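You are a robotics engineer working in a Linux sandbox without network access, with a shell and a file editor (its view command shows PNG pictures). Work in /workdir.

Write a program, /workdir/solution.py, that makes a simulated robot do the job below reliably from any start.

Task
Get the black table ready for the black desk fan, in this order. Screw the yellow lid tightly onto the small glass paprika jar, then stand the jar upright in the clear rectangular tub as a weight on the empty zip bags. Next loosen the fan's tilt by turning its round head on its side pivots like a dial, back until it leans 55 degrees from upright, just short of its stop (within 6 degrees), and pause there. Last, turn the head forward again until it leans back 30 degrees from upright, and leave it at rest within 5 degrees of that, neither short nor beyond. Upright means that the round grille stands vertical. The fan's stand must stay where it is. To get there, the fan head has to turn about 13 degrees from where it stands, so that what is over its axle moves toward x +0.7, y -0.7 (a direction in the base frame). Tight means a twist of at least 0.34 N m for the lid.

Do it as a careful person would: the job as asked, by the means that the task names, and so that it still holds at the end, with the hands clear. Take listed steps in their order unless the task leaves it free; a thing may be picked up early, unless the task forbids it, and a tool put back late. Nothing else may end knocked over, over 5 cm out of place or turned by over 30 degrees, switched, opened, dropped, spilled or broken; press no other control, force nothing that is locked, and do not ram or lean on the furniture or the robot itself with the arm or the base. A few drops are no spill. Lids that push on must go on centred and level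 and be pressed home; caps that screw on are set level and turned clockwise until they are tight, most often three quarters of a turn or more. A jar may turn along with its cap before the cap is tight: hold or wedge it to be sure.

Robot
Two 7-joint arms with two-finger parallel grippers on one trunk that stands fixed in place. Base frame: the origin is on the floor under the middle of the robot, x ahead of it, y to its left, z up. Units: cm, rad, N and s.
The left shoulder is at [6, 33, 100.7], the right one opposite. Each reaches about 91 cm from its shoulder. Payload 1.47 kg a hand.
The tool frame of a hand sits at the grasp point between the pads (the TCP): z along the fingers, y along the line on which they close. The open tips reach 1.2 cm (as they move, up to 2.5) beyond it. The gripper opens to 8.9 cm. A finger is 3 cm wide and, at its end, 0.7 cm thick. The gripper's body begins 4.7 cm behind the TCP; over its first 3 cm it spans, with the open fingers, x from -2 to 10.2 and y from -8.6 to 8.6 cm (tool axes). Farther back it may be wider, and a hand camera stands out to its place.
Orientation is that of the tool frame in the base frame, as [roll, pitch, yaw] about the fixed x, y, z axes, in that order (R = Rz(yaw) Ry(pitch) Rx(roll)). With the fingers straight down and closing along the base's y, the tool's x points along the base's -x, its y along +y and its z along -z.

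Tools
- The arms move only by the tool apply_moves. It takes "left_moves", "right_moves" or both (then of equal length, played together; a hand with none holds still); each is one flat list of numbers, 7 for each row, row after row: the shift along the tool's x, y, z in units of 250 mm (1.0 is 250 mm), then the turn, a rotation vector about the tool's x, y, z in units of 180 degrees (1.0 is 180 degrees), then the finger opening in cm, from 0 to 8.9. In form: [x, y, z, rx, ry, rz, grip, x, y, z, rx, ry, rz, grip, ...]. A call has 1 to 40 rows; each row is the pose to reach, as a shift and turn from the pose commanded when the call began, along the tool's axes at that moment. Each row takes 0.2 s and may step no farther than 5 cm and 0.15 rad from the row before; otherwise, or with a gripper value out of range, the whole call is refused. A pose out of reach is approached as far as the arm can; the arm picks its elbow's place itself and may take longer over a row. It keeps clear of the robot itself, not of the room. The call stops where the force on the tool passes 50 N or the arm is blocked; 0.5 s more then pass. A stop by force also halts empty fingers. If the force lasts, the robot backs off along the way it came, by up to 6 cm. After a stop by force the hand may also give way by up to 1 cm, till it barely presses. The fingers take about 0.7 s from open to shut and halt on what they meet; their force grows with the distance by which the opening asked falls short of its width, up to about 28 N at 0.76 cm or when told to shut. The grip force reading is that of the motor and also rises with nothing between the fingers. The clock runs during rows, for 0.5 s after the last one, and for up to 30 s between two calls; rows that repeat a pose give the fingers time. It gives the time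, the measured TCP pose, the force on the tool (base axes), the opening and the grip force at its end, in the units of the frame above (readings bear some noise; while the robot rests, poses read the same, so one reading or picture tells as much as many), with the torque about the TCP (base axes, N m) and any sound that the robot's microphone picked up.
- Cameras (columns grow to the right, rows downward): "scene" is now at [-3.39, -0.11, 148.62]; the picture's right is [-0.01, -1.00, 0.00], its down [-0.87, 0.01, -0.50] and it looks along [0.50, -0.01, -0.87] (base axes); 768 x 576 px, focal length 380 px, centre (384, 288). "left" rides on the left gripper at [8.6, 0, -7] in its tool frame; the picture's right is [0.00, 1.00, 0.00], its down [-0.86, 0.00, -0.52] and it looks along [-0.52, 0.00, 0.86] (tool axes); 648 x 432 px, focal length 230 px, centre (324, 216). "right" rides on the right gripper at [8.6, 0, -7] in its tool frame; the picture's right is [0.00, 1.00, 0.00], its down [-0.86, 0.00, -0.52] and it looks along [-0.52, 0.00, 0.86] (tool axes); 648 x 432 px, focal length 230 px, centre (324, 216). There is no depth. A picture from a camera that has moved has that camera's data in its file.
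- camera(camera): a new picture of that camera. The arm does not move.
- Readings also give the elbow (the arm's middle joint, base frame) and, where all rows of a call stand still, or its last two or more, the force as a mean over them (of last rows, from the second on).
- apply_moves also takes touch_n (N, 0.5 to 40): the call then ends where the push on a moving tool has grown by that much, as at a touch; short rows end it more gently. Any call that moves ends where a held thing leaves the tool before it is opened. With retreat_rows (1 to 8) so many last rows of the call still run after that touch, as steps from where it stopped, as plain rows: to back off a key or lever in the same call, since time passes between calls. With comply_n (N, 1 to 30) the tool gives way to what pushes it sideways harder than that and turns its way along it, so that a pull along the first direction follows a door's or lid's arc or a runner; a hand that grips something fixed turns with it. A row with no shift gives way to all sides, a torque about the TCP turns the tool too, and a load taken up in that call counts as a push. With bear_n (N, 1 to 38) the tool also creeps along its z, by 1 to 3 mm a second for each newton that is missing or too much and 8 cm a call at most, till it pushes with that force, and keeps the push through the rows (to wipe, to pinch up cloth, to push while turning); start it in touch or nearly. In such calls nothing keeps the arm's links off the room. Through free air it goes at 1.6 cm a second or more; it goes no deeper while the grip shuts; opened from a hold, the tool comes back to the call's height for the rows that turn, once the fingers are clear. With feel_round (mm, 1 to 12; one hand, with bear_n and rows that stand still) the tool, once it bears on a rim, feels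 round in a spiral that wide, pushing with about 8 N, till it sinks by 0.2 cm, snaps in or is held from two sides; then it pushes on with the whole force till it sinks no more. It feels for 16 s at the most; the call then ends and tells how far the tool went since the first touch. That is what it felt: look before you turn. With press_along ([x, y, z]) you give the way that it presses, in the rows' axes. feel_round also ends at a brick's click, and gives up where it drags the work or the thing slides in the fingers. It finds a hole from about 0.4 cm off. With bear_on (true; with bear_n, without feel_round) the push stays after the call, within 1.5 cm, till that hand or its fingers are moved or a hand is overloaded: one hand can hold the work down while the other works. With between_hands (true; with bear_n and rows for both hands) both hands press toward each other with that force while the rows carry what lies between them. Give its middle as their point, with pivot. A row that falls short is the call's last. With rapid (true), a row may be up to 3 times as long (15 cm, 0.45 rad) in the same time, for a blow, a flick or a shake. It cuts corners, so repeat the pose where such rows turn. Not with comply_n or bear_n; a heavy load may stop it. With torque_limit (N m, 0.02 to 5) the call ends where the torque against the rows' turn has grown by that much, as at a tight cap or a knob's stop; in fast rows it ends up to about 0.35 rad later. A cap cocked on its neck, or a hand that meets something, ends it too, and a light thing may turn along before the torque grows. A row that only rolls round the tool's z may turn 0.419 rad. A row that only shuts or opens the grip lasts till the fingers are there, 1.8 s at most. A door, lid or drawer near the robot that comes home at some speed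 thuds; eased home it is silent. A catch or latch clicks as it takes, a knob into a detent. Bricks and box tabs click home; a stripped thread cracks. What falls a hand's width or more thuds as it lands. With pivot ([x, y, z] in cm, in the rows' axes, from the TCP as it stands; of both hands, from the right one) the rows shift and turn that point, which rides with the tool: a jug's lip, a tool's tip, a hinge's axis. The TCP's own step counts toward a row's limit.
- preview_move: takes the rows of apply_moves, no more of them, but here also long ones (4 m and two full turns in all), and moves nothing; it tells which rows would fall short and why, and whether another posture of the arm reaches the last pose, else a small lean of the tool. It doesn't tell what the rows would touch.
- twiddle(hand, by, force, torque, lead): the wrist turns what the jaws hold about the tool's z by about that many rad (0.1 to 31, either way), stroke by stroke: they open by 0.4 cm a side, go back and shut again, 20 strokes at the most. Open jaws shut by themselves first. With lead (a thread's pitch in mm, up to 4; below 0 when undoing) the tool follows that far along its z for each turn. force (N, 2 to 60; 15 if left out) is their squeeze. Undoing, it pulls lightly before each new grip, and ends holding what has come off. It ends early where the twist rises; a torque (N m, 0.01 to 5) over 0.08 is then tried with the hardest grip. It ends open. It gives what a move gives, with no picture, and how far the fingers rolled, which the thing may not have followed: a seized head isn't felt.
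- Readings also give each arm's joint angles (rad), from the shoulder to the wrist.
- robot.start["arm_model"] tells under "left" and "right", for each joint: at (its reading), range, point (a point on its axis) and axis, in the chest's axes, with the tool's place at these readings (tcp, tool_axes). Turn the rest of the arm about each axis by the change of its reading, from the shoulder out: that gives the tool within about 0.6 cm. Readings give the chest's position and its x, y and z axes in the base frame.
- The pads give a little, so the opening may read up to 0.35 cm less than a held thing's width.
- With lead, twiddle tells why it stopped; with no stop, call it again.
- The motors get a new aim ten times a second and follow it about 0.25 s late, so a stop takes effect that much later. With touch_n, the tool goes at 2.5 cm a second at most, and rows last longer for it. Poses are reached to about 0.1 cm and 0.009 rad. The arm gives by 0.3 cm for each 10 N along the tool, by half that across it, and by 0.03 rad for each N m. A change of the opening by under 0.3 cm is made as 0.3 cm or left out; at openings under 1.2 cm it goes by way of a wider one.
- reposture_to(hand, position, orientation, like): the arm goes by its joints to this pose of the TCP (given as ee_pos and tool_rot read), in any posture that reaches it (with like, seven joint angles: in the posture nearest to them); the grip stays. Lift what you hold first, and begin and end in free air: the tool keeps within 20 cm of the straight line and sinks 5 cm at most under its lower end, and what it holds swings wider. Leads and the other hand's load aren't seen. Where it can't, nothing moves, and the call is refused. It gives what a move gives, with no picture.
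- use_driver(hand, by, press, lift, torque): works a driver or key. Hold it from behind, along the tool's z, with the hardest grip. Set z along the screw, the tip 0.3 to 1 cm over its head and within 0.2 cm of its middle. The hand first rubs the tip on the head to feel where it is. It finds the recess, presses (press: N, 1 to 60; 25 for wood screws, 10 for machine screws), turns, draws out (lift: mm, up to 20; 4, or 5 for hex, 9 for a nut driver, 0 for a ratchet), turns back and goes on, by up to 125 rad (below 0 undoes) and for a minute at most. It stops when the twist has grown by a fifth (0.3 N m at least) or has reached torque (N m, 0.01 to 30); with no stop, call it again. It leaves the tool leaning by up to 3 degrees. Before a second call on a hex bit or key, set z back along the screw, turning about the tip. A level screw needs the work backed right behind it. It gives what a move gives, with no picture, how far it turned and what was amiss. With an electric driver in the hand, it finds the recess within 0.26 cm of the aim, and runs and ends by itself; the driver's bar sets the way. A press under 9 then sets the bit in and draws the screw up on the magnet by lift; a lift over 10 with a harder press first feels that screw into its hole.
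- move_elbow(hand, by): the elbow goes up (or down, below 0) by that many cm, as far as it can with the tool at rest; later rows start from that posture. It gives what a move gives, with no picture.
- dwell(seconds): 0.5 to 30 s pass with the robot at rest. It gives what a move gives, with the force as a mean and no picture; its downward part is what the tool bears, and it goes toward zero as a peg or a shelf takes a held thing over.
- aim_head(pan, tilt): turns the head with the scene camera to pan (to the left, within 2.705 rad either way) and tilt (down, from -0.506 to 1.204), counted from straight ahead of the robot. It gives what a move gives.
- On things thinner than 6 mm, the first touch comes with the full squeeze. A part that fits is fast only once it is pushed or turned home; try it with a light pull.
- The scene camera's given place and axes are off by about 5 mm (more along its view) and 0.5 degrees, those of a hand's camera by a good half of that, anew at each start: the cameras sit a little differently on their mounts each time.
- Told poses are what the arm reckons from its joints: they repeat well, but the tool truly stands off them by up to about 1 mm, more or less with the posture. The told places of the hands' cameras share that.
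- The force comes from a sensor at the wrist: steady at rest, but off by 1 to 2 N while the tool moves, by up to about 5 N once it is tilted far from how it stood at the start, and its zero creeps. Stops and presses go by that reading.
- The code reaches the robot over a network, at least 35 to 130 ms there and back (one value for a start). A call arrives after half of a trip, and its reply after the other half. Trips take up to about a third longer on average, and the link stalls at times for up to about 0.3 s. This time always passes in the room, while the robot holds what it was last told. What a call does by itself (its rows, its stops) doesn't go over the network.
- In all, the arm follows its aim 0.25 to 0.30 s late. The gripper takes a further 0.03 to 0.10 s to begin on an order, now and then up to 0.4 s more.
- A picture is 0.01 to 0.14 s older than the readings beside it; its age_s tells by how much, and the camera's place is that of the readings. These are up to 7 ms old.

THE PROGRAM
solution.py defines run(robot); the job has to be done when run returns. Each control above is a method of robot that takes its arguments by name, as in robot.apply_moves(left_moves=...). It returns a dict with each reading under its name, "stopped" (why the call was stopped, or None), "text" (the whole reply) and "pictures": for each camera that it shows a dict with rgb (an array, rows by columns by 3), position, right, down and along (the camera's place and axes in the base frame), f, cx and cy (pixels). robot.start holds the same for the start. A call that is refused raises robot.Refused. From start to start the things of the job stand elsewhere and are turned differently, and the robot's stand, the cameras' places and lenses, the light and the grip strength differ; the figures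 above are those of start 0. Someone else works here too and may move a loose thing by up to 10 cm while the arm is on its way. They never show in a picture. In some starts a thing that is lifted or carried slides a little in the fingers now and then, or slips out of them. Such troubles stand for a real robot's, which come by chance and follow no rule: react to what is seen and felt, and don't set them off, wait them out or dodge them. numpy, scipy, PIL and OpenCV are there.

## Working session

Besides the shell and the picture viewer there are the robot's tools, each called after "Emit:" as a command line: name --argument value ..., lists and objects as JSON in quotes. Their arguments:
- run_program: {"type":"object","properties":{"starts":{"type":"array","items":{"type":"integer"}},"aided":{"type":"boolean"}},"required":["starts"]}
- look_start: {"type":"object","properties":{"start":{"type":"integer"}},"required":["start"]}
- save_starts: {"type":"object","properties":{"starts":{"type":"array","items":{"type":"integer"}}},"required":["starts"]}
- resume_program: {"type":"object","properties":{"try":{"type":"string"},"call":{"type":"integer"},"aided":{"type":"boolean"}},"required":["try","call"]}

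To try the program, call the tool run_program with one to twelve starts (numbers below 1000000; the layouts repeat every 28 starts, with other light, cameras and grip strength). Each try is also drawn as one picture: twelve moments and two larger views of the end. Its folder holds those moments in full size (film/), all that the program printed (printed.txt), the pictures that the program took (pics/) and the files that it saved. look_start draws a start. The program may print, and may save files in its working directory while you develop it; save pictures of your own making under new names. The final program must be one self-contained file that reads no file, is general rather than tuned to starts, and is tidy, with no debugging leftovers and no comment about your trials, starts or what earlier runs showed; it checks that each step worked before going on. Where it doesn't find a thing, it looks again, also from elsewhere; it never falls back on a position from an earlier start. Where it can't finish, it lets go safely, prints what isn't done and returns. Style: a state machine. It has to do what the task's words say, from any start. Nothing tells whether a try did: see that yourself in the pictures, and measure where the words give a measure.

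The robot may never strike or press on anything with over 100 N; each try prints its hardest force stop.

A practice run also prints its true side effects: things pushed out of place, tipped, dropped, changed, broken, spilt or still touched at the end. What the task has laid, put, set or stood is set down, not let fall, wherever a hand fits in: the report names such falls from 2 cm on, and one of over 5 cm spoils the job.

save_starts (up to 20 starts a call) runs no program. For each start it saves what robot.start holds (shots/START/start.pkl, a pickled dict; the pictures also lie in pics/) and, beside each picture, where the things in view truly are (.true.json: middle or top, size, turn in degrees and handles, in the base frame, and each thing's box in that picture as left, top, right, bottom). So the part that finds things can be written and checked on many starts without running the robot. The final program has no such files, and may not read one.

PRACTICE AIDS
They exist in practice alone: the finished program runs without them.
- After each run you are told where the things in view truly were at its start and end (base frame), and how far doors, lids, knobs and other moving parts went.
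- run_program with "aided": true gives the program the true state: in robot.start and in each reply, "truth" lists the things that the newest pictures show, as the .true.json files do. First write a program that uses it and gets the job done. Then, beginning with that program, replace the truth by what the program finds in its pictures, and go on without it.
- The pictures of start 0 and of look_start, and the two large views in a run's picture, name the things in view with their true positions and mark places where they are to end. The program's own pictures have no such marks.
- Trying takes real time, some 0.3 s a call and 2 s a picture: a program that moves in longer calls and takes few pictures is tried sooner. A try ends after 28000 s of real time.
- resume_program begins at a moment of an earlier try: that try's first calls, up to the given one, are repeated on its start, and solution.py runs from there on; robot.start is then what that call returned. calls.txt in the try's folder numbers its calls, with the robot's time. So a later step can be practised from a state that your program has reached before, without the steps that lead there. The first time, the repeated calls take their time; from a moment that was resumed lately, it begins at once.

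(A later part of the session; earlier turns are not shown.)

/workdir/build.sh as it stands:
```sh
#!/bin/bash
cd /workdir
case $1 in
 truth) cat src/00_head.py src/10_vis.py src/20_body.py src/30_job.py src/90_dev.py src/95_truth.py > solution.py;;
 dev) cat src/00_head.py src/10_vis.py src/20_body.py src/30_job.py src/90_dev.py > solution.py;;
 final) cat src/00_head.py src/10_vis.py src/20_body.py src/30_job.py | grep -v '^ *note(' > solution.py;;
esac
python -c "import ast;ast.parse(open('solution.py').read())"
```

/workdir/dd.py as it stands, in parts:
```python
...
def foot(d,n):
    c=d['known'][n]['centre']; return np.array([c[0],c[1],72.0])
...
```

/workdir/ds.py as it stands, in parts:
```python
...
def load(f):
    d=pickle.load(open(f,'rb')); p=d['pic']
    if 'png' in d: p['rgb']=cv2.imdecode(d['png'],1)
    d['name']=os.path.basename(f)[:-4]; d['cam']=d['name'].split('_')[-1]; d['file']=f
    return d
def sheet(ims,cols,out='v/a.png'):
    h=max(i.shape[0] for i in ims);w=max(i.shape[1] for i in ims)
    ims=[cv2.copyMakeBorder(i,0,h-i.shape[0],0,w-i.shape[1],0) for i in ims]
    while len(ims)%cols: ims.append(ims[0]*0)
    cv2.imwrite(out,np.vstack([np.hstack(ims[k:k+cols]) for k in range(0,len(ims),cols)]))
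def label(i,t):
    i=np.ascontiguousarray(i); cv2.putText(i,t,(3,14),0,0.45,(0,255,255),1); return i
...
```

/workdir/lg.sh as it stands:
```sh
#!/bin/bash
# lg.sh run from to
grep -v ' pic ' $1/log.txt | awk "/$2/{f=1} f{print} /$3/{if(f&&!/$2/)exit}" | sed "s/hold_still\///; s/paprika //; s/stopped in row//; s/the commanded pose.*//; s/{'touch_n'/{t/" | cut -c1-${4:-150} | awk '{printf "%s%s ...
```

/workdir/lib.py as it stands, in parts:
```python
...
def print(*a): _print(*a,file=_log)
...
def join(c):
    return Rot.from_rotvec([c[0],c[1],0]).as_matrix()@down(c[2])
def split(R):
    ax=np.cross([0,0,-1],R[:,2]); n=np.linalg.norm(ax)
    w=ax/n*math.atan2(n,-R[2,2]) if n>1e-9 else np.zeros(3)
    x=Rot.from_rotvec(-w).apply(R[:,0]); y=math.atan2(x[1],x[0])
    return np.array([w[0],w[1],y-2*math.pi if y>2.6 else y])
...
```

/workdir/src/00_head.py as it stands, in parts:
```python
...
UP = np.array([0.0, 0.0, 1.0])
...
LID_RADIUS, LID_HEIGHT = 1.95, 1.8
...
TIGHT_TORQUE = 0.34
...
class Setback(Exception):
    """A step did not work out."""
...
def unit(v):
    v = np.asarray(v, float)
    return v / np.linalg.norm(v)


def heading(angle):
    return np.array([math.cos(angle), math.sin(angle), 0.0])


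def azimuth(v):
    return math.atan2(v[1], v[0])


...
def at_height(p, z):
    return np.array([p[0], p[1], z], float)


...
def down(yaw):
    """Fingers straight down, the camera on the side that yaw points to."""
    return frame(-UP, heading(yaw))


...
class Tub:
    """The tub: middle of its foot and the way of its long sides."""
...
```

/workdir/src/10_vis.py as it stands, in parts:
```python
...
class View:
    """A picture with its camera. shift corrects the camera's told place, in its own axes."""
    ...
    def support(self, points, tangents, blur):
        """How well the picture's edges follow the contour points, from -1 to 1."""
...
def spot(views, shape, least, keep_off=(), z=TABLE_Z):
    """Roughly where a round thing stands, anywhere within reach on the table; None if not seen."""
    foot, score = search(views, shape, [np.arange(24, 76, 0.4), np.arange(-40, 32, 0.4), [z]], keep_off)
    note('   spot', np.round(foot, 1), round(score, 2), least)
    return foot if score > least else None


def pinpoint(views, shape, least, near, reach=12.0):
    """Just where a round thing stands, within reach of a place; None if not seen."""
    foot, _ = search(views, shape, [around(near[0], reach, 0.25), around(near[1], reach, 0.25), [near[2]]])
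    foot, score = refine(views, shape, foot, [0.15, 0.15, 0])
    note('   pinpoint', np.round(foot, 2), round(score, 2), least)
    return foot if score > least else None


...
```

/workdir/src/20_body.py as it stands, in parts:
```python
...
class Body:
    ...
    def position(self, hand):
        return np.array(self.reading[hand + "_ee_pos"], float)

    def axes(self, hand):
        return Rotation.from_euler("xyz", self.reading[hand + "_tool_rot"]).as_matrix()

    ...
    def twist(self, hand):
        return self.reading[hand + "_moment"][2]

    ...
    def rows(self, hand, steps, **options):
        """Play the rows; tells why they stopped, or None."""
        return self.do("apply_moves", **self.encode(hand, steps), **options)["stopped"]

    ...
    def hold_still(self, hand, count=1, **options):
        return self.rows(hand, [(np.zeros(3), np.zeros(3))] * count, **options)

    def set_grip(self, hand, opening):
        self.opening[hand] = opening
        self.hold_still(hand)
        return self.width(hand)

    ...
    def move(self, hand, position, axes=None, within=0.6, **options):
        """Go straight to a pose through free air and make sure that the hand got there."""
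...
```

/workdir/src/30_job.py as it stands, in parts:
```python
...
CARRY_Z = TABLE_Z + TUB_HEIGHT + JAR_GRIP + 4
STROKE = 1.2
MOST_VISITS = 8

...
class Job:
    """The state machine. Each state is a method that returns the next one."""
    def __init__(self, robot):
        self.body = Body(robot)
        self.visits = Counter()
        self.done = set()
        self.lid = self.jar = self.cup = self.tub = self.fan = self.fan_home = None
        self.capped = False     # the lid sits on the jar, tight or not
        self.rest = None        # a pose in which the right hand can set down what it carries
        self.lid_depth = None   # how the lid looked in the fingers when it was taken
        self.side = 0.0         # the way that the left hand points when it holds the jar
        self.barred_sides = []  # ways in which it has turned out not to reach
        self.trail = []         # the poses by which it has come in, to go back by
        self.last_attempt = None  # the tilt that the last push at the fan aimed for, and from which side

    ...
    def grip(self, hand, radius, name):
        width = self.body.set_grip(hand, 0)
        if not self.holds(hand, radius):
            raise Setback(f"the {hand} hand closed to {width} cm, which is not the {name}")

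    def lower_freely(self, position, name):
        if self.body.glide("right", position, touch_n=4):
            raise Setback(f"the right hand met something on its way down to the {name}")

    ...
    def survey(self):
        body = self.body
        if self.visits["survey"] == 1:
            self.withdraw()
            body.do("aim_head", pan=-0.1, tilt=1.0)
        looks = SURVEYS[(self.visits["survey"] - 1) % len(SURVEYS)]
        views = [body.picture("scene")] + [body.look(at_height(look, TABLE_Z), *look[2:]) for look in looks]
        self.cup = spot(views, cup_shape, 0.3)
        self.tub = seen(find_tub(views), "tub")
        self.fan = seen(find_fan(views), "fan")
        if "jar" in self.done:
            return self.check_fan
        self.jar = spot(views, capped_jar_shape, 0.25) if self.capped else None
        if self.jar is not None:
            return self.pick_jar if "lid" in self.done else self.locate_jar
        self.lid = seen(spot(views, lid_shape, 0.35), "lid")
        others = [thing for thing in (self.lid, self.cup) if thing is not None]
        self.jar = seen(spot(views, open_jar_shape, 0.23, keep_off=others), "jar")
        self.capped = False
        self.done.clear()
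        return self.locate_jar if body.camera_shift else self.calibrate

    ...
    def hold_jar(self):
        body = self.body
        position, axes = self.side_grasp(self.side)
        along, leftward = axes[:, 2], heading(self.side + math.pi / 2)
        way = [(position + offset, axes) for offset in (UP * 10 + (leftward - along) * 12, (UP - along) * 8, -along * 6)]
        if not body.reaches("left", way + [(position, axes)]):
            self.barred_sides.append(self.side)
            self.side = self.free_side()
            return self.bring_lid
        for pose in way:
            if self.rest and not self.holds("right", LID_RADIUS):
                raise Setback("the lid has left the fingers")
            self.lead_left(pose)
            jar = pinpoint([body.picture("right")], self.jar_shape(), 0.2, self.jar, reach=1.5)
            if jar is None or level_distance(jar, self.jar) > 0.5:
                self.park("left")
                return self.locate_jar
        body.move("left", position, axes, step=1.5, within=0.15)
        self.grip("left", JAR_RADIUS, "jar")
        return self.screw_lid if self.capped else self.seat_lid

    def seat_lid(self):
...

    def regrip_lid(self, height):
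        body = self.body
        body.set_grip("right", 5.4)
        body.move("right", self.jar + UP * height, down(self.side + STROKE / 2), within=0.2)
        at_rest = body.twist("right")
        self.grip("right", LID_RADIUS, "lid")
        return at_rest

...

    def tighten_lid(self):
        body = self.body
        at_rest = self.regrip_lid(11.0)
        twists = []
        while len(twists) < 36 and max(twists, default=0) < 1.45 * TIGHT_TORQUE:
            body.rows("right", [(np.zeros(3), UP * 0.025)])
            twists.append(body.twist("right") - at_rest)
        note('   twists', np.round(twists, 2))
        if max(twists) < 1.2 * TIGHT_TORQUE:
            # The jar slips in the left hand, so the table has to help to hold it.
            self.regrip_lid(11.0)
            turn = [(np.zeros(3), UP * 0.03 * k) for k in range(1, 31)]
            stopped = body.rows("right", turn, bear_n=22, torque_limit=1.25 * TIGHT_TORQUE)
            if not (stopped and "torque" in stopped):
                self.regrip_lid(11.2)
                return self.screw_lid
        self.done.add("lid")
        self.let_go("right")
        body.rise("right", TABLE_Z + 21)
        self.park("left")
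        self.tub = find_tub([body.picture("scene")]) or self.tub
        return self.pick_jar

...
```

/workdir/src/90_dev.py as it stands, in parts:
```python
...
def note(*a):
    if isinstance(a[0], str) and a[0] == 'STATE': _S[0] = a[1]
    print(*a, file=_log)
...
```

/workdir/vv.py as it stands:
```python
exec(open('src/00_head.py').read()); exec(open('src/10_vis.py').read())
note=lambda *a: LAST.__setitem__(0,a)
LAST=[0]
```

```bash
cd /workdir && python - <<'E'
import glob,re
o=[]
for r in sorted(glob.glob('runs/02[167]_*')):
    L=open(r+'/log.txt').read().split('\n'); y=None; tot=0; z=[]
    for l in L:
        m=re.match(r'\d+ (\S+) r .*?\[([-\d., ]+)\] yaw (\S+)',l)
        if m:
            if 'torque_limit' in l and y is not None: tot+=y-float(m[3]); z.append(eval(m[2])[2])
            y=float(m[3])
    if tot: o.append('%.1f'%tot)
print(' '.join(o))
E
./lg.sh runs/027_start97 'STATE seat_lid' 'STATE pick_jar' 175 | sed 's/F \[[^]]*\]//; s/(.q.*)//' | head -24 | cut -c1-210; ./lg.sh runs/027_start85 'STATE carry_jar' 'STATE survey' 150 | head -8 | cut -c1-200
```

```text
4.4 4.4 4.4 4.4 4.4 4.4 4.4 4.4 4.4 4.4 4.4 4.4 4.4 4.4 4.4 4.4 4.4 4.9 4.4 4.6 4.4 4.5 4.4 4.4

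STATE seat_lid | depth 2.75 0.47
46 move/seat_lid r [37.28, -25.77, 84.99] yaw 0.07  Mz 0.0 w 3.84 | T lid [37.4, -25.8, 83.4] 0 -151.0 | T jar [37.3, -25.7, 77.1] 0 4.0
47 seat_lid r {'bear_n': 10, 'feel_round': 4} [37.28, -25.62, 83.34] yaw 0.07  Mz -0.01 w 3.84 STOP 3 (right hand): it sank and bears again, or is held fr | T lid [37.4, -25.6, 81.8] 1 -150.0 | T jar [37.3, -25
STATE screw_lid
49 screw_lid r {'bear_n': 8, 'torque_limit': 0.25} [37.34, -25.59, 83.26] yaw -1.13  Mz 0.04 w 3.84 | T lid [37.4, -25.7, 81.7] 0 141.0 | T jar [37.4, -25.7, 77.0] 0 4.0
50 set_grip r [37.32, -25.58, 83.26] yaw -1.13  Mz 0.01 w 5.36 | T lid [37.4, -25.6, 81.7] 0 141.0
51 move/regrip_lid r [37.27, -25.65, 82.9] yaw 0.07  Mz 0.0 w 5.36 | T jar [37.3, -25.6, 77.0] 0 4.0
52 move/regrip_lid r [37.24, -25.59, 83.21] yaw 0.07  Mz 0.0 w 5.36 
53 set_grip r [37.28, -25.62, 83.25] yaw 0.07  Mz 0.0 w 3.88  | T jar [37.4, -25.6, 77.0] 0 4.0
54 screw_lid r {'bear_n': 8, 'torque_limit': 0.25} [37.32, -25.57, 83.15] yaw -1.13  Mz 0.04 w 3.88 | T lid [37.4, -25.6, 81.6] 0 72.0
55 set_grip r [37.29, -25.59, 83.15] yaw -1.13  Mz 0.0 w 5.4 
56 move/regrip_lid r [37.26, -25.64, 82.95] yaw 0.07  Mz 0.01 w 5.4 | T jar [37.3, -25.6, 77.0] 0 4.0
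57 move/regrip_lid r [37.27, -25.63, 83.17] yaw 0.07  Mz 0.0 w 5.4 
58 set_grip r [37.28, -25.62, 83.17] yaw 0.07  Mz 0.0 w 3.88  
59 screw_lid r {'bear_n': 8, 'torque_limit': 0.25} [37.33, -25.61, 83.1] yaw -1.13  Mz 0.04 w 3.88 | T lid [37.4, -25.6, 81.5] 0 4.0 | T jar [37.4, -25.7, 77.0] 0 4.0
60 set_grip r [37.3, -25.61, 83.1] yaw -1.13  Mz 0.0 w 5.4 
61 move/regrip_lid r [37.22, -25.64, 82.87] yaw 0.07  Mz 0.0 w 5.4 | T jar [37.4, -25.6, 77.0] 0 4.0
62 move/regrip_lid r [37.33, -25.62, 83.25] yaw 0.07  Mz 0.0 w 5.4 
63 set_grip r [37.31, -25.61, 83.25] yaw 0.07  Mz 0.01 w 3.88  
64 screw_lid r {'bear_n': 8, 'torque_limit': 0.25} [37.31, -25.62, 83.2] yaw -0.75  Mz -0.28 w 3.88 STOP 10 (right hand): the torque grew by the amount ask | T lid [37.4, -25.6, 81.5] 0 -43.0 | T jar [37.3, -25
STATE tighten_lid
65 set_grip r [37.31, -25.62, 83.2] yaw -0.74  Mz 0.01 w 5.36 | T lid [37.3, -25.6, 81.5] 0 -44.0 | T jar [37.3, -25.7, 77.0] 0 3.0
66 move/regrip_lid r [37.33, -25.62, 82.98] yaw 0.07  Mz 0.0 w 5.36 | T lid [37.4, -25.6, 81.5] 0 -44.0 | T jar [37.4, -25.6, 77.0] 0 3.0

STATE carry_jar
91 move/carry_jar r [42.93, -11.48, 88.69] yaw -0.08 F [-0.7, 0.1, -1.8] Mz -0.01 w 3.88 | T lid [42.9, -11.5, 87.2] 0 45.0 | T jar [43.0, -11.5, 82.7] 0 11.0
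SETBACK the jar has slid in the fingers
STATE recover
92 set_down/withdraw r {t: 3} [42.99, -11.56, 82.96] yaw -0.08 F [-0.9, 0.0, 0.5] Mz -0.01 w 3.88 STOP 2 (right hand): the force on the tool changed | T lid [43.0, -11.5, 81.5] 0 45.0 | T jar [43.0, -
93 set_grip r [43.0, -11.56, 82.96] yaw -0.08 F [-0.3, -0.1, -0.3] Mz 0.0 w 5.84 
94 let_go/park r [42.99, -11.45, 89.97] yaw -0.08 F [-0.1, -0.2, -0.7] Mz 0.0 w 5.88 
```

```bash
cd /workdir && cat > ed.py <<'E'
def sub(f,a,b,n=1):
    s=open(f).read(); assert s.count(a)>=1,(f,a)
    if n==1: assert s.count(a)==1,(f,a,s.count(a))
    open(f,'w').write(s.replace(a,b))
def between(f,a,b,new):
    s=open(f).read(); i=s.index(a); j=s.index(b,i); open(f,'w').write(s[:i]+new+s[j:])
H,V,B,J='src/00_head.py','src/10_vis.py','src/20_body.py','src/30_job.py'
E
python - <<'E'
from ed import *
sub(J,'''        self.jar = spot(views, capped_jar_shape, 0.25) if self.capped else None
        if self.jar is not None:
''','''        self.jar = spot(views, capped_jar_shape, 0.28) if self.visits["bring_lid"] else None
        if self.jar is not None:
            self.capped = True
''')
sub(J,'''        self.capped = False
        self.done.clear()
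''','''        self.capped, self.turned = False, 0.0
        self.done.clear()
''')
sub(J,'''        self.rest = None        # a pose''','''        self.turned = 0.0       # how far it has been screwed on
        self.rest = None        # a pose''')
sub(J,'STROKE = 1.2\n','STROKE, LEAST_TURN = 1.2, 3.0\n')
between(J,'    def regrip_lid','    def tighten_lid','''    def regrip_lid(self, height, sense=1):
        """Take the lid anew at the start of a stroke; tells the twist that the empty hand reads."""
        body = self.body
        if body.opening["right"] == 0:
            body.set_grip("right", 5.4)
        body.move("right", self.jar + UP * height, down(self.side + sense * STROKE / 2), within=0.35)
        at_rest = body.twist("right")
        self.grip("right", LID_RADIUS, "lid")
        return at_rest

    def stroke(self, sense, **options):
        """One turn of the wrist, clockwise if sense is 1; tells whether the lid's resistance ended it."""
        body = self.body
        before = azimuth(body.axes("right")[:, 0])
        stopped = body.rows("right", [(np.zeros(3), UP * sense * STROKE * k / 12) for k in range(1, 13)], **options)
        self.turned += math.remainder(before - azimuth(body.axes("right")[:, 0]), math.tau)
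        if stopped and "torque" not in stopped:
            raise Setback(f"turning the lid was stopped: {stopped}")
        return bool(stopped)

    def screw_lid(self):
        for count in range(10):
            if count or self.body.opening["right"]:
                self.regrip_lid(11.2)
            if self.stroke(1, bear_n=8, torque_limit=0.25):
                cocked = self.turned < LEAST_TURN and self.visits["free_lid"] < 2
                return self.free_lid if cocked else self.tighten_lid
        raise Setback("the lid turns without getting tight")

    def free_lid(self):
        """A lid that binds early sits cocked: turned back under a light press, it drops level."""
        for _ in range(math.ceil(max(self.turned, 0) / STROKE) + 1):
            self.regrip_lid(11.2, sense=-1)
            self.stroke(-1, bear_n=5)
        self.turned = 0.0
        return self.screw_lid

''')
sub(J,'''            self.regrip_lid(11.0)
            turn = [(np.zeros(3), UP * 0.03 * k) for k in range(1, 31)]
            stopped = body.rows("right", turn, bear_n=22, torque_limit=1.25 * TIGHT_TORQUE)
            if not (stopped and "torque" in stopped):
                self.regrip_lid(11.2)
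''','''            self.regrip_lid(11.0)
            if not self.stroke(1, rows=36, bear_n=22, torque_limit=1.25 * TIGHT_TORQUE):
                self.regrip_lid(11.2)
''')
sub(J,'def stroke(self, sense, **options):','def stroke(self, sense, rows=12, **options):')
sub(J,'''        stopped = body.rows("right", [(np.zeros(3), UP * sense * STROKE * k / 12) for k in range(1, 13)], **options)
''','''        turn = [(np.zeros(3), UP * sense * STROKE * k / rows) for k in range(1, rows + 1)]
        stopped = body.rows("right", turn, **options)
''')
sub(J,'''        return self.screw_lid if self.capped else self.seat_lid
''','''        if self.capped:
            body.opening["right"] = 7.0
            self.lower_freely(self.jar + UP * 11.2, "lid")
        return self.screw_lid if self.capped else self.seat_lid
''')
E
cat > src/91_fault.py <<'E'

def _once(name, fn, visit=1):
    orig = getattr(Job, name)
    def w(self):
        if self.visits[name] == visit:
            note('FAULT', name); fn(self)
        return orig(self)
    w.__name__ = name; setattr(Job, name, w)
def _drop(j):
    j.body.set_grip('right', 6); j.body.set_grip('right', 0)
def _shift(attr, d):
    def f(j): setattr(j, attr, getattr(j, attr) + np.array(d, float))
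    return f
def _tub(j): j.tub = Tub(j.tub.middle + [5, -6, 0], j.tub.yaw + 0.2)
def _drop_at(d):
    def f(j): j.body.move('right', j.body.position('right') + d); _drop(j)
    return f
def _cock(j):
    b = j.body; b.set_grip('right', 5.4)
def _tilt_seat(self):
    b = self.body; a = Rotation.from_rotvec(heading(self.side + 0.6 + 1.57) * 0.2).as_matrix() @ down(self.side + 0.6)
    b.move('right', self.jar + UP * 13.6 + a[:, 2] * -2.65 - UP * 2.65, a); b.hold_still('right', 3, bear_n=10, feel_round=4)
    self.capped, self.rest = True, None
    note('tilted', self.stroke(1, bear_n=8, torque_limit=0.25), self.turned); self.regrip_lid(11.2)
    return self.screw_lid
def _rim(j):
    j.body.move('right', at_height(j.tub.middle - heading(j.tub.yaw + 1.571) * 6.5, CARRY_Z)); _drop(j)
_spy_run = run
def run(robot):
    jar = [t for t in robot.start['truth'] if t['name'] == 'paprika jar'][0]['centre']
    key = round(jar[0], 1)
    if key == 39.9:
        _once('pick_lid', _shift('lid', (-4, -7, 0))); _once('bring_lid', _shift('jar', (3, 8, 0)))
        _once('pick_jar', _shift('jar', (-3, 8, 0))); _once('carry_jar', _tub)
    if key == 37.2: _once('hold_jar', _drop)
    if key == 37.3: _once('hold_jar', _drop_at([1.2, 1.0, 0]))
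    if key == 42.0:
        orig = Job.seat_lid
        def seat_lid(self): return _tilt_seat(self) if self.visits['seat_lid'] == 1 else orig(self)
        Job.seat_lid = seat_lid
        _once('place_jar', _rim)
    Job.check_fan = lambda self: None
    _spy_run(robot)
E
sed -i 's#^ truth).*# fault) cat src/00_head.py src/10_vis.py src/20_body.py src/30_job.py src/90_dev.py src/91_fault.py > solution.py;;#' build.sh; ./build.sh fault
```

```text
(no output)
```

Emit:
run_program --starts '[95,90,97,107]' --aided true

```text
start 95: the program ran to its end; ended at 231 s after 132 calls; force stops 0; side effects: none; picture: runs/028_start95/film.png
truly, at the start (base frame, cm): paprika jar middle [39.9, -16.7, 77.0], turned -1.0 degrees; clear tub middle [39.5, 15.6, 75.2], turned -89.0 degrees; fan head middle [62.9, -24.3, 82.2], turned to 42.0 degrees (shut 0.0, open 60.0); zip bag middle [39.0, 15.5, 72.6]; zip bag middle [36.4, 15.0, 72.5]; clear cup middle [62.7, 3.6, 79.5], turned -90.0 degrees; zip bag middle [39.5, 16.8, 72.7]; zip bag middle [45.4, -3.7, 72.1]; zip bag middle [34.5, 16.6, 72.6]; zip bag middle [34.4, 16.2, 72.4]; zip bag middle [43.3, 17.1, 72.5]; zip bag middle [44.0, 17.4, 72.4]; box front flap middle [66.2, 25.1, 92.7], turned to -0.0 degrees (shut 0.0, open 170.0); glove pack middle [68.3, 25.2, 92.2], its own corners [[59.0, 29.7, 86.6], [62.0, 17.1, 86.6], [81.7, 21.7, 93.1], [78.8, 34.4, 93.1]], 84% lying open; lid middle [40.0, -23.0, 72.9], turned -90.0 degrees; macaroni puff middle [38.6, 28.6, 73.1], turned 69.0 degrees
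truly, at the end (base frame, cm): paprika jar middle [40.0, 14.3, 77.6], turned 11.0 degrees; clear tub middle [39.5, 15.6, 75.2], turned -89.0 degrees; fan head middle [62.9, -24.3, 82.2], turned to 42.0 degrees (shut 0.0, open 60.0); snack bag middle [35.4, 61.6, 92.8], turned -65.0 degrees; snack bag middle [41.7, 53.0, 94.4], turned 88.0 degrees; snack bag middle [35.6, 67.1, 95.6], turned -20.0 degrees; snack bag middle [32.2, 60.8, 88.3], turned 90.0 degrees; snack bag middle [41.3, 55.3, 89.5], turned -34.0 degrees; snack bag middle [37.0, 56.0, 86.3], turned 144.0 degrees; snack bag middle [46.5, 57.7, 93.1], turned -115.0 degrees; snack bag middle [35.2, 69.2, 90.5], turned -82.0 degrees; snack bag middle [49.3, 63.0, 97.0], turned 47.0 degrees; snack bag middle [40.5, 71.9, 92.4], turned 40.0 degrees; snack bag middle [34.8, 70.8, 87.0], turned -14.0 degrees; fan rotor middle [62.7, -24.1, 82.5], turned to -0.0 degrees (shut 0.0, open 360.0); snack bag middle [37.9, 58.0, 81.0], turned 40.0 degrees
truly, parts that move: fan head turns from 0 (shut) to 60 (open) degrees: 42 at the start, 42 to 42 on the way, 42 at the end; box front flap turns from 0 (shut) to 170 (open) degrees: -0 at the start, -0 to -0 on the way, -0 at the end; fan rotor turns from 0 (shut) to 360 (open) degrees: -0 at the start, -0 to -0 on the way, -0 at the end
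NOT DONE: the fan's head has not paused at 55 degrees; NOT DONE: the fan's head is not left at 30 degrees

start 90: the program ran to its end; ended at 320 s after 170 calls; force stops 0; side effects: none; picture: runs/028_start90/film.png
truly, at the start (base frame, cm): paprika jar middle [37.2, -9.2, 77.0], turned 138.0 degrees; clear tub middle [39.5, 20.6, 75.2], turned -89.0 degrees; fan head middle [62.9, -19.3, 82.2], turned to 42.0 degrees (shut 0.0, open 60.0); clear cup middle [62.7, 8.6, 79.5], turned -90.0 degrees; zip bag middle [45.4, 1.3, 72.1]; fan rotor middle [62.7, -19.1, 82.5], turned to -0.0 degrees (shut 0.0, open 360.0); zip bag middle [39.0, 20.5, 72.6]; zip bag middle [43.3, 22.1, 72.5]; zip bag middle [44.0, 22.4, 72.4]; box front flap middle [66.2, 30.1, 92.7], turned to -0.0 degrees (shut 0.0, open 170.0); zip bag middle [39.5, 21.8, 72.7]; zip bag middle [36.4, 20.0, 72.5]; lid middle [40.0, -18.0, 72.9], turned -90.0 degrees; glove pack middle [68.3, 30.2, 92.2], its own corners [[59.0, 34.7, 86.6], [62.0, 22.1, 86.6], [81.7, 26.7, 93.1], [78.8, 39.4, 93.1]], 84% lying open; zip bag middle [34.4, 21.2, 72.4]; zip bag middle [34.5, 21.6, 72.6]
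truly, at the end (base frame, cm): paprika jar middle [39.0, 20.9, 77.6], turned 138.0 degrees; clear tub middle [39.5, 20.6, 75.2], turned -89.0 degrees; fan head middle [62.9, -19.3, 82.2], turned to 42.0 degrees (shut 0.0, open 60.0); snack bag middle [41.7, 58.0, 94.4], turned 88.0 degrees; snack bag middle [32.2, 65.8, 88.3], turned 90.0 degrees; snack bag middle [41.3, 60.3, 89.5], turned -34.0 degrees; snack bag middle [37.0, 61.0, 86.3], turned 144.0 degrees; snack bag middle [46.5, 62.7, 93.1], turned -115.0 degrees; snack bag middle [37.9, 63.0, 81.0], turned 40.0 degrees; fan rotor middle [62.7, -19.1, 82.5], turned to -0.0 degrees (shut 0.0, open 360.0); snack bag middle [43.9, 66.5, 84.6], turned -153.0 degrees; snack bag middle [46.6, 58.9, 82.3], turned -120.0 degrees; snack bag middle [50.1, 69.3, 89.7], turned -10.0 degrees; macaroni puff middle [32.3, 46.4, 73.2], turned -11.0 degrees; macaroni puff middle [32.9, 47.8, 73.1], turned -103.0 degrees; pink bowl middle [38.8, 42.0, 76.4], turned -90.0 degrees
truly, parts that move: fan head turns from 0 (shut) to 60 (open) degrees: 42 at the start, 42 to 42 on the way, 42 at the end; fan rotor turns from 0 (shut) to 360 (open) degrees: -0 at the start, -0 to -0 on the way, -0 at the end; box front flap turns from 0 (shut) to 170 (open) degrees: -0 at the start, -0 to -0 on the way, -0 at the end
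hold_jar: the lid has left the fingers
free_lid: the right hand closed to 4.21 cm, which is not the lid
NOT DONE: the fan's head has not paused at 55 degrees; NOT DONE: the fan's head is not left at 30 degrees

start 97: the program ran to its end; ended at 346 s after 133 calls; force stops 0; side effects: none; picture: runs/028_start97/film.png
truly, at the start (base frame, cm): paprika jar middle [37.3, -25.7, 77.0], turned 3.0 degrees; clear tub middle [39.5, 20.6, 75.2], turned -89.0 degrees; fan head middle [62.9, -19.3, 82.2], turned to 42.0 degrees (shut 0.0, open 60.0); clear cup middle [62.7, 8.6, 79.5], turned -90.0 degrees; fan rotor middle [62.7, -19.1, 82.5], turned to -0.0 degrees (shut 0.0, open 360.0); zip bag middle [45.4, 1.3, 72.1]; box front flap middle [66.2, 30.1, 92.7], turned to -0.0 degrees (shut 0.0, open 170.0); glove pack middle [68.3, 30.2, 92.2], its own corners [[59.0, 34.7, 86.6], [62.0, 22.1, 86.6], [81.7, 26.7, 93.1], [78.8, 39.4, 93.1]], 84% lying open; lid middle [40.0, -18.0, 72.9], turned -90.0 degrees; zip bag middle [39.0, 20.5, 72.6]; zip bag middle [43.3, 22.1, 72.5]; zip bag middle [44.0, 22.4, 72.4]; zip bag middle [39.5, 21.8, 72.7]; zip bag middle [36.4, 20.0, 72.5]; zip bag middle [34.4, 21.2, 72.4]; box back flap middle [75.7, 32.3, 92.7], turned to -0.0 degrees (shut 0.0, open 170.0)
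truly, at the end (base frame, cm): paprika jar middle [37.3, -25.8, 77.0], turned 3.0 degrees; clear tub middle [39.5, 20.6, 75.2], turned -89.0 degrees; fan head middle [62.9, -19.3, 82.2], turned to 42.0 degrees (shut 0.0, open 60.0); snack bag middle [41.7, 58.0, 94.4], turned 88.0 degrees; snack bag middle [35.4, 66.6, 92.8], turned -65.0 degrees; snack bag middle [32.2, 65.8, 88.3], turned 90.0 degrees; snack bag middle [41.3, 60.3, 89.5], turned -34.0 degrees; snack bag middle [37.0, 61.0, 86.3], turned 144.0 degrees; snack bag middle [46.5, 62.7, 93.1], turned -115.0 degrees; snack bag middle [49.3, 68.0, 97.0], turned 47.0 degrees; snack bag middle [37.9, 63.0, 81.0], turned 40.0 degrees; fan rotor middle [62.7, -19.1, 82.5], turned to -0.0 degrees (shut 0.0, open 360.0); snack bag middle [43.9, 66.5, 84.6], turned -153.0 degrees; snack bag middle [46.6, 58.9, 82.3], turned -120.0 degrees; snack bag middle [50.3, 72.9, 93.9], turned -26.0 degrees; snack bag middle [50.1, 69.3, 89.7], turned -10.0 degrees
truly, parts that move: fan head turns from 0 (shut) to 60 (open) degrees: 42 at the start, 42 to 42 on the way, 42 at the end; fan rotor turns from 0 (shut) to 360 (open) degrees: -0 at the start, -0 to -0 on the way, -0 at the end; box front flap turns from 0 (shut) to 170 (open) degrees: -0 at the start, -0 to -0 on the way, -0 at the end; box back flap turns from 0 (shut) to 170 (open) degrees: -0 at the start, -0 to -0 on the way, -0 at the end; fan switch slides from 0 (shut) to 14 (open) mm: 0 at the start, 0 to 0 on the way, 0 at the end
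hold_jar: the lid has left the fingers
NOT DONE: the lid is not screwed tight; NOT DONE: the jar does not stand in the tub; NOT DONE: the fan's head has not paused at 55 degrees; NOT DONE: the fan's head is not left at 30 degrees

start 107: the program ran to its end; ended at 370 s after 174 calls; force stops 0; side effects: seasoning tipped; seasoning was dropped, not set down; picture: runs/028_start107/film.png
truly, at the start (base frame, cm): paprika jar middle [42.0, -24.9, 77.0], turned 72.0 degrees; clear tub middle [44.5, 20.6, 75.2], turned -89.0 degrees; fan head middle [67.9, -19.3, 82.2], turned to 42.0 degrees (shut 0.0, open 60.0); fan rotor middle [67.7, -19.1, 82.5], turned to -0.0 degrees (shut 0.0, open 360.0); lid middle [45.0, -18.0, 72.9], turned -90.0 degrees; box front flap middle [71.2, 30.1, 92.7], turned to -0.0 degrees (shut 0.0, open 170.0); clear cup middle [67.7, 8.6, 79.5], turned -90.0 degrees; glove pack middle [73.3, 30.3, 92.2], its own corners [[64.0, 34.7, 86.6], [66.9, 22.1, 86.6], [86.7, 26.7, 93.1], [83.7, 39.4, 93.1]], 84% lying open; zip bag middle [50.4, 1.3, 72.1]; zip bag middle [44.0, 20.5, 72.6]; desk fan middle [70.7, -22.1, 77.7], turned -136.0 degrees; zip bag middle [41.4, 20.0, 72.5]; zip bag middle [44.5, 21.8, 72.7]; zip bag middle [48.2, 22.1, 72.5]; zip bag middle [39.5, 21.6, 72.6]; zip bag middle [39.4, 21.2, 72.4]
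truly, at the end (base frame, cm): paprika jar middle [33.0, 13.9, 2.2], turned -90.0 degrees; clear tub middle [44.4, 20.7, 75.2], turned -89.0 degrees; fan head middle [67.9, -19.3, 82.2], turned to 42.0 degrees (shut 0.0, open 60.0); snack bag middle [40.4, 66.6, 92.8], turned -65.0 degrees; snack bag middle [46.6, 58.0, 94.4], turned 88.0 degrees; snack bag middle [40.6, 72.1, 95.6], turned -20.0 degrees; snack bag middle [37.1, 65.8, 88.3], turned 90.0 degrees; snack bag middle [46.3, 60.3, 89.5], turned -34.0 degrees; snack bag middle [42.0, 61.0, 86.3], turned 144.0 degrees; snack bag middle [51.5, 62.7, 93.1], turned -115.0 degrees; snack bag middle [40.2, 74.2, 90.5], turned -82.0 degrees; snack bag middle [54.3, 68.1, 97.0], turned 47.0 degrees; snack bag middle [39.8, 75.8, 87.0], turned -14.0 degrees; snack bag middle [42.9, 63.0, 81.0], turned 40.0 degrees; snack bag middle [45.5, 76.9, 92.4], turned 40.0 degrees; fan rotor middle [67.7, -19.1, 82.5], turned to -0.0 degrees (shut 0.0, open 360.0)
truly, parts that move: fan head turns from 0 (shut) to 60 (open) degrees: 42 at the start, 42 to 42 on the way, 42 at the end; fan rotor turns from 0 (shut) to 360 (open) degrees: -0 at the start, -0 to -0 on the way, -0 at the end; box front flap turns from 0 (shut) to 170 (open) degrees: -0 at the start, -0 to -0 on the way, -0 at the end
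place_jar: the jar did not come down on the bags
survey: the lid is not in sight
survey: the lid is not in sight
survey: the lid is not in sight
survey: the lid is not in sight
survey: the lid is not in sight
survey: the lid is not in sight
survey: the lid is not in sight
NOT DONE: the jar does not stand in the tub; NOT DONE: the fan's head has not paused at 55 degrees; NOT DONE: the fan's head is not left at 30 degrees
```

```bash
cd /workdir && python rep.py runs/028_* | cut -c1-420; for s in 90 97; do echo == $s; awk '/FAULT/{f=1} f' runs/028_start$s/log.txt | grep -E 'STATE|T lid|spot|torque|bear_n|pinpoint' | cut -c1-95 | sed 's/^ *//; s/STATE //' | head -34 | tr '\n' '|' | cut -c1-1500; echo; done; echo == 107; grep -A7 'seat_lid' runs/028_start107/log.txt | grep -E 'tilted|T lid|bear' | head -8 | cut -c1-150; grep -A14 'FAULT place' runs/028_start107/log.txt | grep 'T pap' | tr -s ' ' | tr '\n' '|'
```

```text
107 +recover survey recover survey recover survey recover survey recover survey recover survey recover survey recover give_up | tw0.52/5 place_jar:the jar did not come down on the bags survey:the lid is not in sight survey:the lid is not in sight survey:the lid is not in sight survey:the lid is not in sight survey:the lid is not in sight survey:the lid is not in sight survey:the lid is not in sight | fansurve=0.33 su
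90 +recover survey locate_jar bring_lid hold_jar screw_lid free_lid recover survey locate_jar bring_lid hold_jar +<lambda> | hold_jar:the lid has left the fingers free_lid:the right hand closed to 4.21 cm, which is not the lid tw0.51/4 | 
95 +pick_lid bring_lid hold_jar locate_jar locate_jar +pick_jar +<lambda> | seat-0.06 tw0.52/7 | hold_jar0.2=0.14
97 +recover survey locate_jar pick_lid bring_lid hold_jar +seat_lid seat_lid seat_lid seat_lid seat_lid seat_lid seat_lid give_up | hold_jar:the lid has left the fingers seat1.06 seat1.2 seat1.19 seat1.2 seat1.25 seat1.21 seat1.24 seat1.26 | fansurve=0.33 surveyS0.23=0.34 surveyS0.28=0.13
== 90
T lid [37.6, -9.1, 82.3] 23 -41.0|recover|survey|spot [62.8  8.4 72. ] 0.38 0.3|spot [37.2 -9.2 72. ] 0.46 0.28|locate_jar|pinpoint [37.31 -9.2  72.  ] 0.49 0.25|bring_lid|hold_jar|pinpoint [37.23 -9.31 72.  ] 0.51 0.2|pinpoint [37.23 -9.31 72.  ] 0.5 0.2|pinpoint [37.2  -9.33 72.  ] 0.5 0.2|T lid [37.6, -9.0, 82.3] 22 -40.0|screw_lid|75 stroke/screw_lid r {'bear_n': 8, 'torque_limit': 0.25} [37.36, -9.13, 83.28] yaw 0.18 F [0.1|T lid [37.6, -9.1, 82.3] 22 -41.0|free_lid|T lid [37.6, -9.0, 82.3] 23 -38.0|T lid [37.6, -9.0, 82.3] 22 -38.0|T lid [37.4, -9.2, 82.0] 16 -36.0|recover|T lid [37.3, -9.1, 81.8] 0 -41.0|T lid [37.2, -9.1, 81.8] 0 -41.0|T lid [37.3, -9.1, 81.8] 0 -41.0|T lid [37.3, -9.1, 81.7] 0 -41.0|survey|spot [62.8  8.4 72. ] 0.56 0.3|spot [37.2 -9.2 72. ] 0.58 0.28|locate_jar|pinpoint [37.32 -9.15 72.  ] 0.59 0.25|bring_lid|hold_jar|pinpoint [37.17 -9.2  72.  ] 0.6 0.2|pinpoint [37.18 -9.17 72.  ] 0.62 0.2|

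== 97
T lid [38.5, -24.8, 88.3] 0 175.0|T lid [54.6, -12.1, 73.3] 170 74.0|T lid [54.7, -11.9, 72.9] 180 74.0|recover|survey|spot [62.4  8.4 72. ] 0.37 0.3|spot [ 54.4 -11.6  72. ] 0.13 0.28|spot [ 54.8 -12.   72. ] 0.75 0.35|spot [ 37.2 -25.6  72. ] 0.34 0.23|locate_jar|pinpoint [ 37.24 -25.79  72.  ] 0.44 0.25|pick_lid|pinpoint [ 54.69 -11.9   72.  ] 0.9 0.3|pinpoint [ 54.65 -11.79  72.  ] 0.88 0.3|bring_lid|T lid [54.7, -11.9, 84.9] 180 74.0|T lid [37.5, -26.0, 88.3] 179 -83.0|hold_jar|T lid [37.5, -25.9, 88.3] 179 -83.0|pinpoint [ 37.27 -25.79  72.  ] 0.56 0.2|pinpoint [ 37.27 -25.81  72.  ] 0.6 0.2|pinpoint [ 37.27 -25.79  72.  ] 0.59 0.2|seat_lid|T lid [37.5, -25.8, 83.6] 180 -48.0|82 hold_still/seat_lid r {'bear_n': 10, 'feel_round': 4} [37.3, -25.81, 84.64] yaw 0.07 F [0.0,|T lid [37.6, -25.8, 82.9] 180 -47.0|T lid [37.3, -25.8, 83.5] 180 -47.0|seat_lid|T lid [37.5, -25.7, 83.5] 180 -48.0|87 hold_still/seat_lid r {'bear_n': 10, 'feel_round': 6} [37.99, -25.82, 84.63] yaw 0.07 F [-0.|T lid [38.3, -25.8, 82.9] 180 -48.0|T lid [38.0, -25.9, 83.5] 180 -48.0|seat_lid|T lid [37.4, -25.8, 83.4] 180 -48.0|

== 107
      T lid [42.1, -24.9, 83.8] 11 -149.0
47 hold_still/_tilt_seat r {'bear_n': 10, 'feel_round': 4} [42.5, -24.86, 83.69] yaw 0.13 F [0.9, 0.3, 0.0] Mz 0.01 w 3.88  STOP stopped in row 3 (rig
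      T lid [42.0, -24.9, 82.0] 10 -149.0
48 stroke/_tilt_seat r {'bear_n': 8, 'torque_limit': 0.25} [42.58, -24.91, 83.63] yaw -1.06 F [-2.3, -1.8, 8.8] Mz 0.04 w 3.88  
 T paprika jar [44.5, 13.4, 87.2] 0 98.0| T paprika jar [29.1, 5.0, 53.6] 90 -65.0| T paprika jar [33.0, 13.8, 2.2] 90 -90.0| T paprika jar [33.0, 13.9, 2.2] 90 -90.0|
```

```bash
cd /workdir && cat > u1.py <<'E'
import glob,ds,numpy as np,cv2
ims=[]
fs=sorted(glob.glob('runs/028_start97/*pick_lid_right.pkl'))
fs=[fs[0],fs[1],fs[3],fs[4]]+[sorted(glob.glob('runs/027_start%d/*pick_lid_right.pkl'%s))[1] for s in (76,85,100,108)]
for f in fs:
    d=ds.load(f); c=d['known']['lid']['centre']; ims.append(ds.label(ds.cut(d,c,3.2,160,gamma=1.0),f.split('start')[1][:7]))
ds.sheet(ims,8)
E
python u1.py && echo ok
```

```text
ok
```

View /workdir/v/a.png

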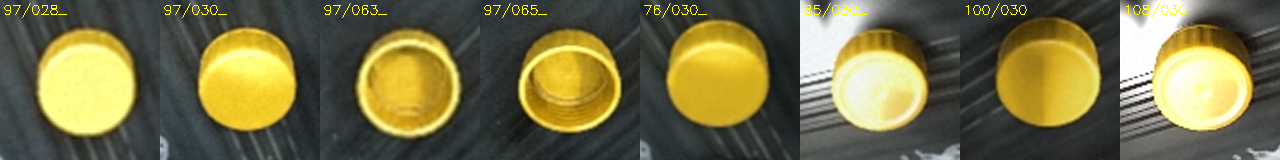

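```bash
cd /workdir && cat > u2.py <<'E'
from vv import *
fs=[sorted(glob.glob(r+'/*pick_lid_right.pkl'))[1] for r in glob.glob('runs/02[17]_*') if len(glob.glob(r+'/*pick_lid_right.pkl'))>1]
def prep(f):
    d=ds.load(f); v=View(d['pic'],0.1); return v,pinpoint([v],lid_shape,0,foot(d,'lid'),1.0)
U=[prep(f) for f in fs]; v,p=prep('runs/028_start97/065_pick_lid_right.pkl')
def arc(v,p,r,z,a):
    near=unit(at_height(v.eye-p,0)); aside=np.cross(UP,near); t=np.linspace(math.pi-a,math.pi+a,12)[:,None]
    return v.support(p+UP*z+r*(np.cos(t)*near+np.sin(t)*aside),np.cos(t)*aside-np.sin(t)*near,0.7)
for z in (0.2,0.4,1.75):
    print(z,' '.join('%.2f:%.2f/%.2f'%(r,arc(v,p,r,z,1.0),max(arc(a,b,r,z,1.0) for a,b in U)) for r in np.arange(1.35,1.85,0.07)))
E
python u2.py
```

```text
Traceback (most recent call last):
  File "/workdir/u2.py", line 2, in <module>
    fs=[sorted(glob.glob(r+'/*pick_lid_right.pkl'))[1] for r in glob.glob('runs/02[17]_*') if len(glob.glob(r+'/*pick_lid_right.pkl'))>1]
                                                                ^^^^
NameError: name 'glob' is not defined. Did you forget to import 'glob'?
```

```bash
cd /workdir && ls && cat build.sh && wc -l src/*.py && ls runs | tail -5
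```

```text
build.sh
calib.pkl
clr.py
clr2.py
dd.py
ds.py
e1.py
e2.py
e3.py
e30.py
e31.py
e32.py
e4.py
e5.py
e6.py
e7.py
e8.py
ed.py
eh.py
ex.sh
heat.py
heat2.py
heat3.py
jump.py
kin.py
lg.sh
lib.py
log.txt
mk.sh
mont.py
ov.py
pics
pm.py
rep.py
runs
s1.py
s2.py
s3.py
s4.py
s5.py
s6.py
s7.py
shots
slip.py
slip2.py
solution.py
src
src_v1
start0
t1.py
t2.py
t3.py
tab.py
u1.py
u2.py
v
vv.py
#!/bin/bash
cd /workdir
case $1 in
 fault) cat src/00_head.py src/10_vis.py src/20_body.py src/30_job.py src/90_dev.py src/91_fault.py > solution.py;;
 dev) cat src/00_head.py src/10_vis.py src/20_body.py src/30_job.py src/90_dev.py > solution.py;;
 final) cat src/00_head.py src/10_vis.py src/20_body.py src/30_job.py | grep -v '^ *note(' > solution.py;;
esac
python -c "import ast;ast.parse(open('solution.py').read())"
  177 src/00_head.py
  222 src/10_vis.py
  128 src/20_body.py
  520 src/30_job.py
   53 src/90_dev.py
   43 src/91_fault.py
    7 src/95_truth.py
 1150 total
027_start97
028_start107
028_start90
028_start95
028_start97
```

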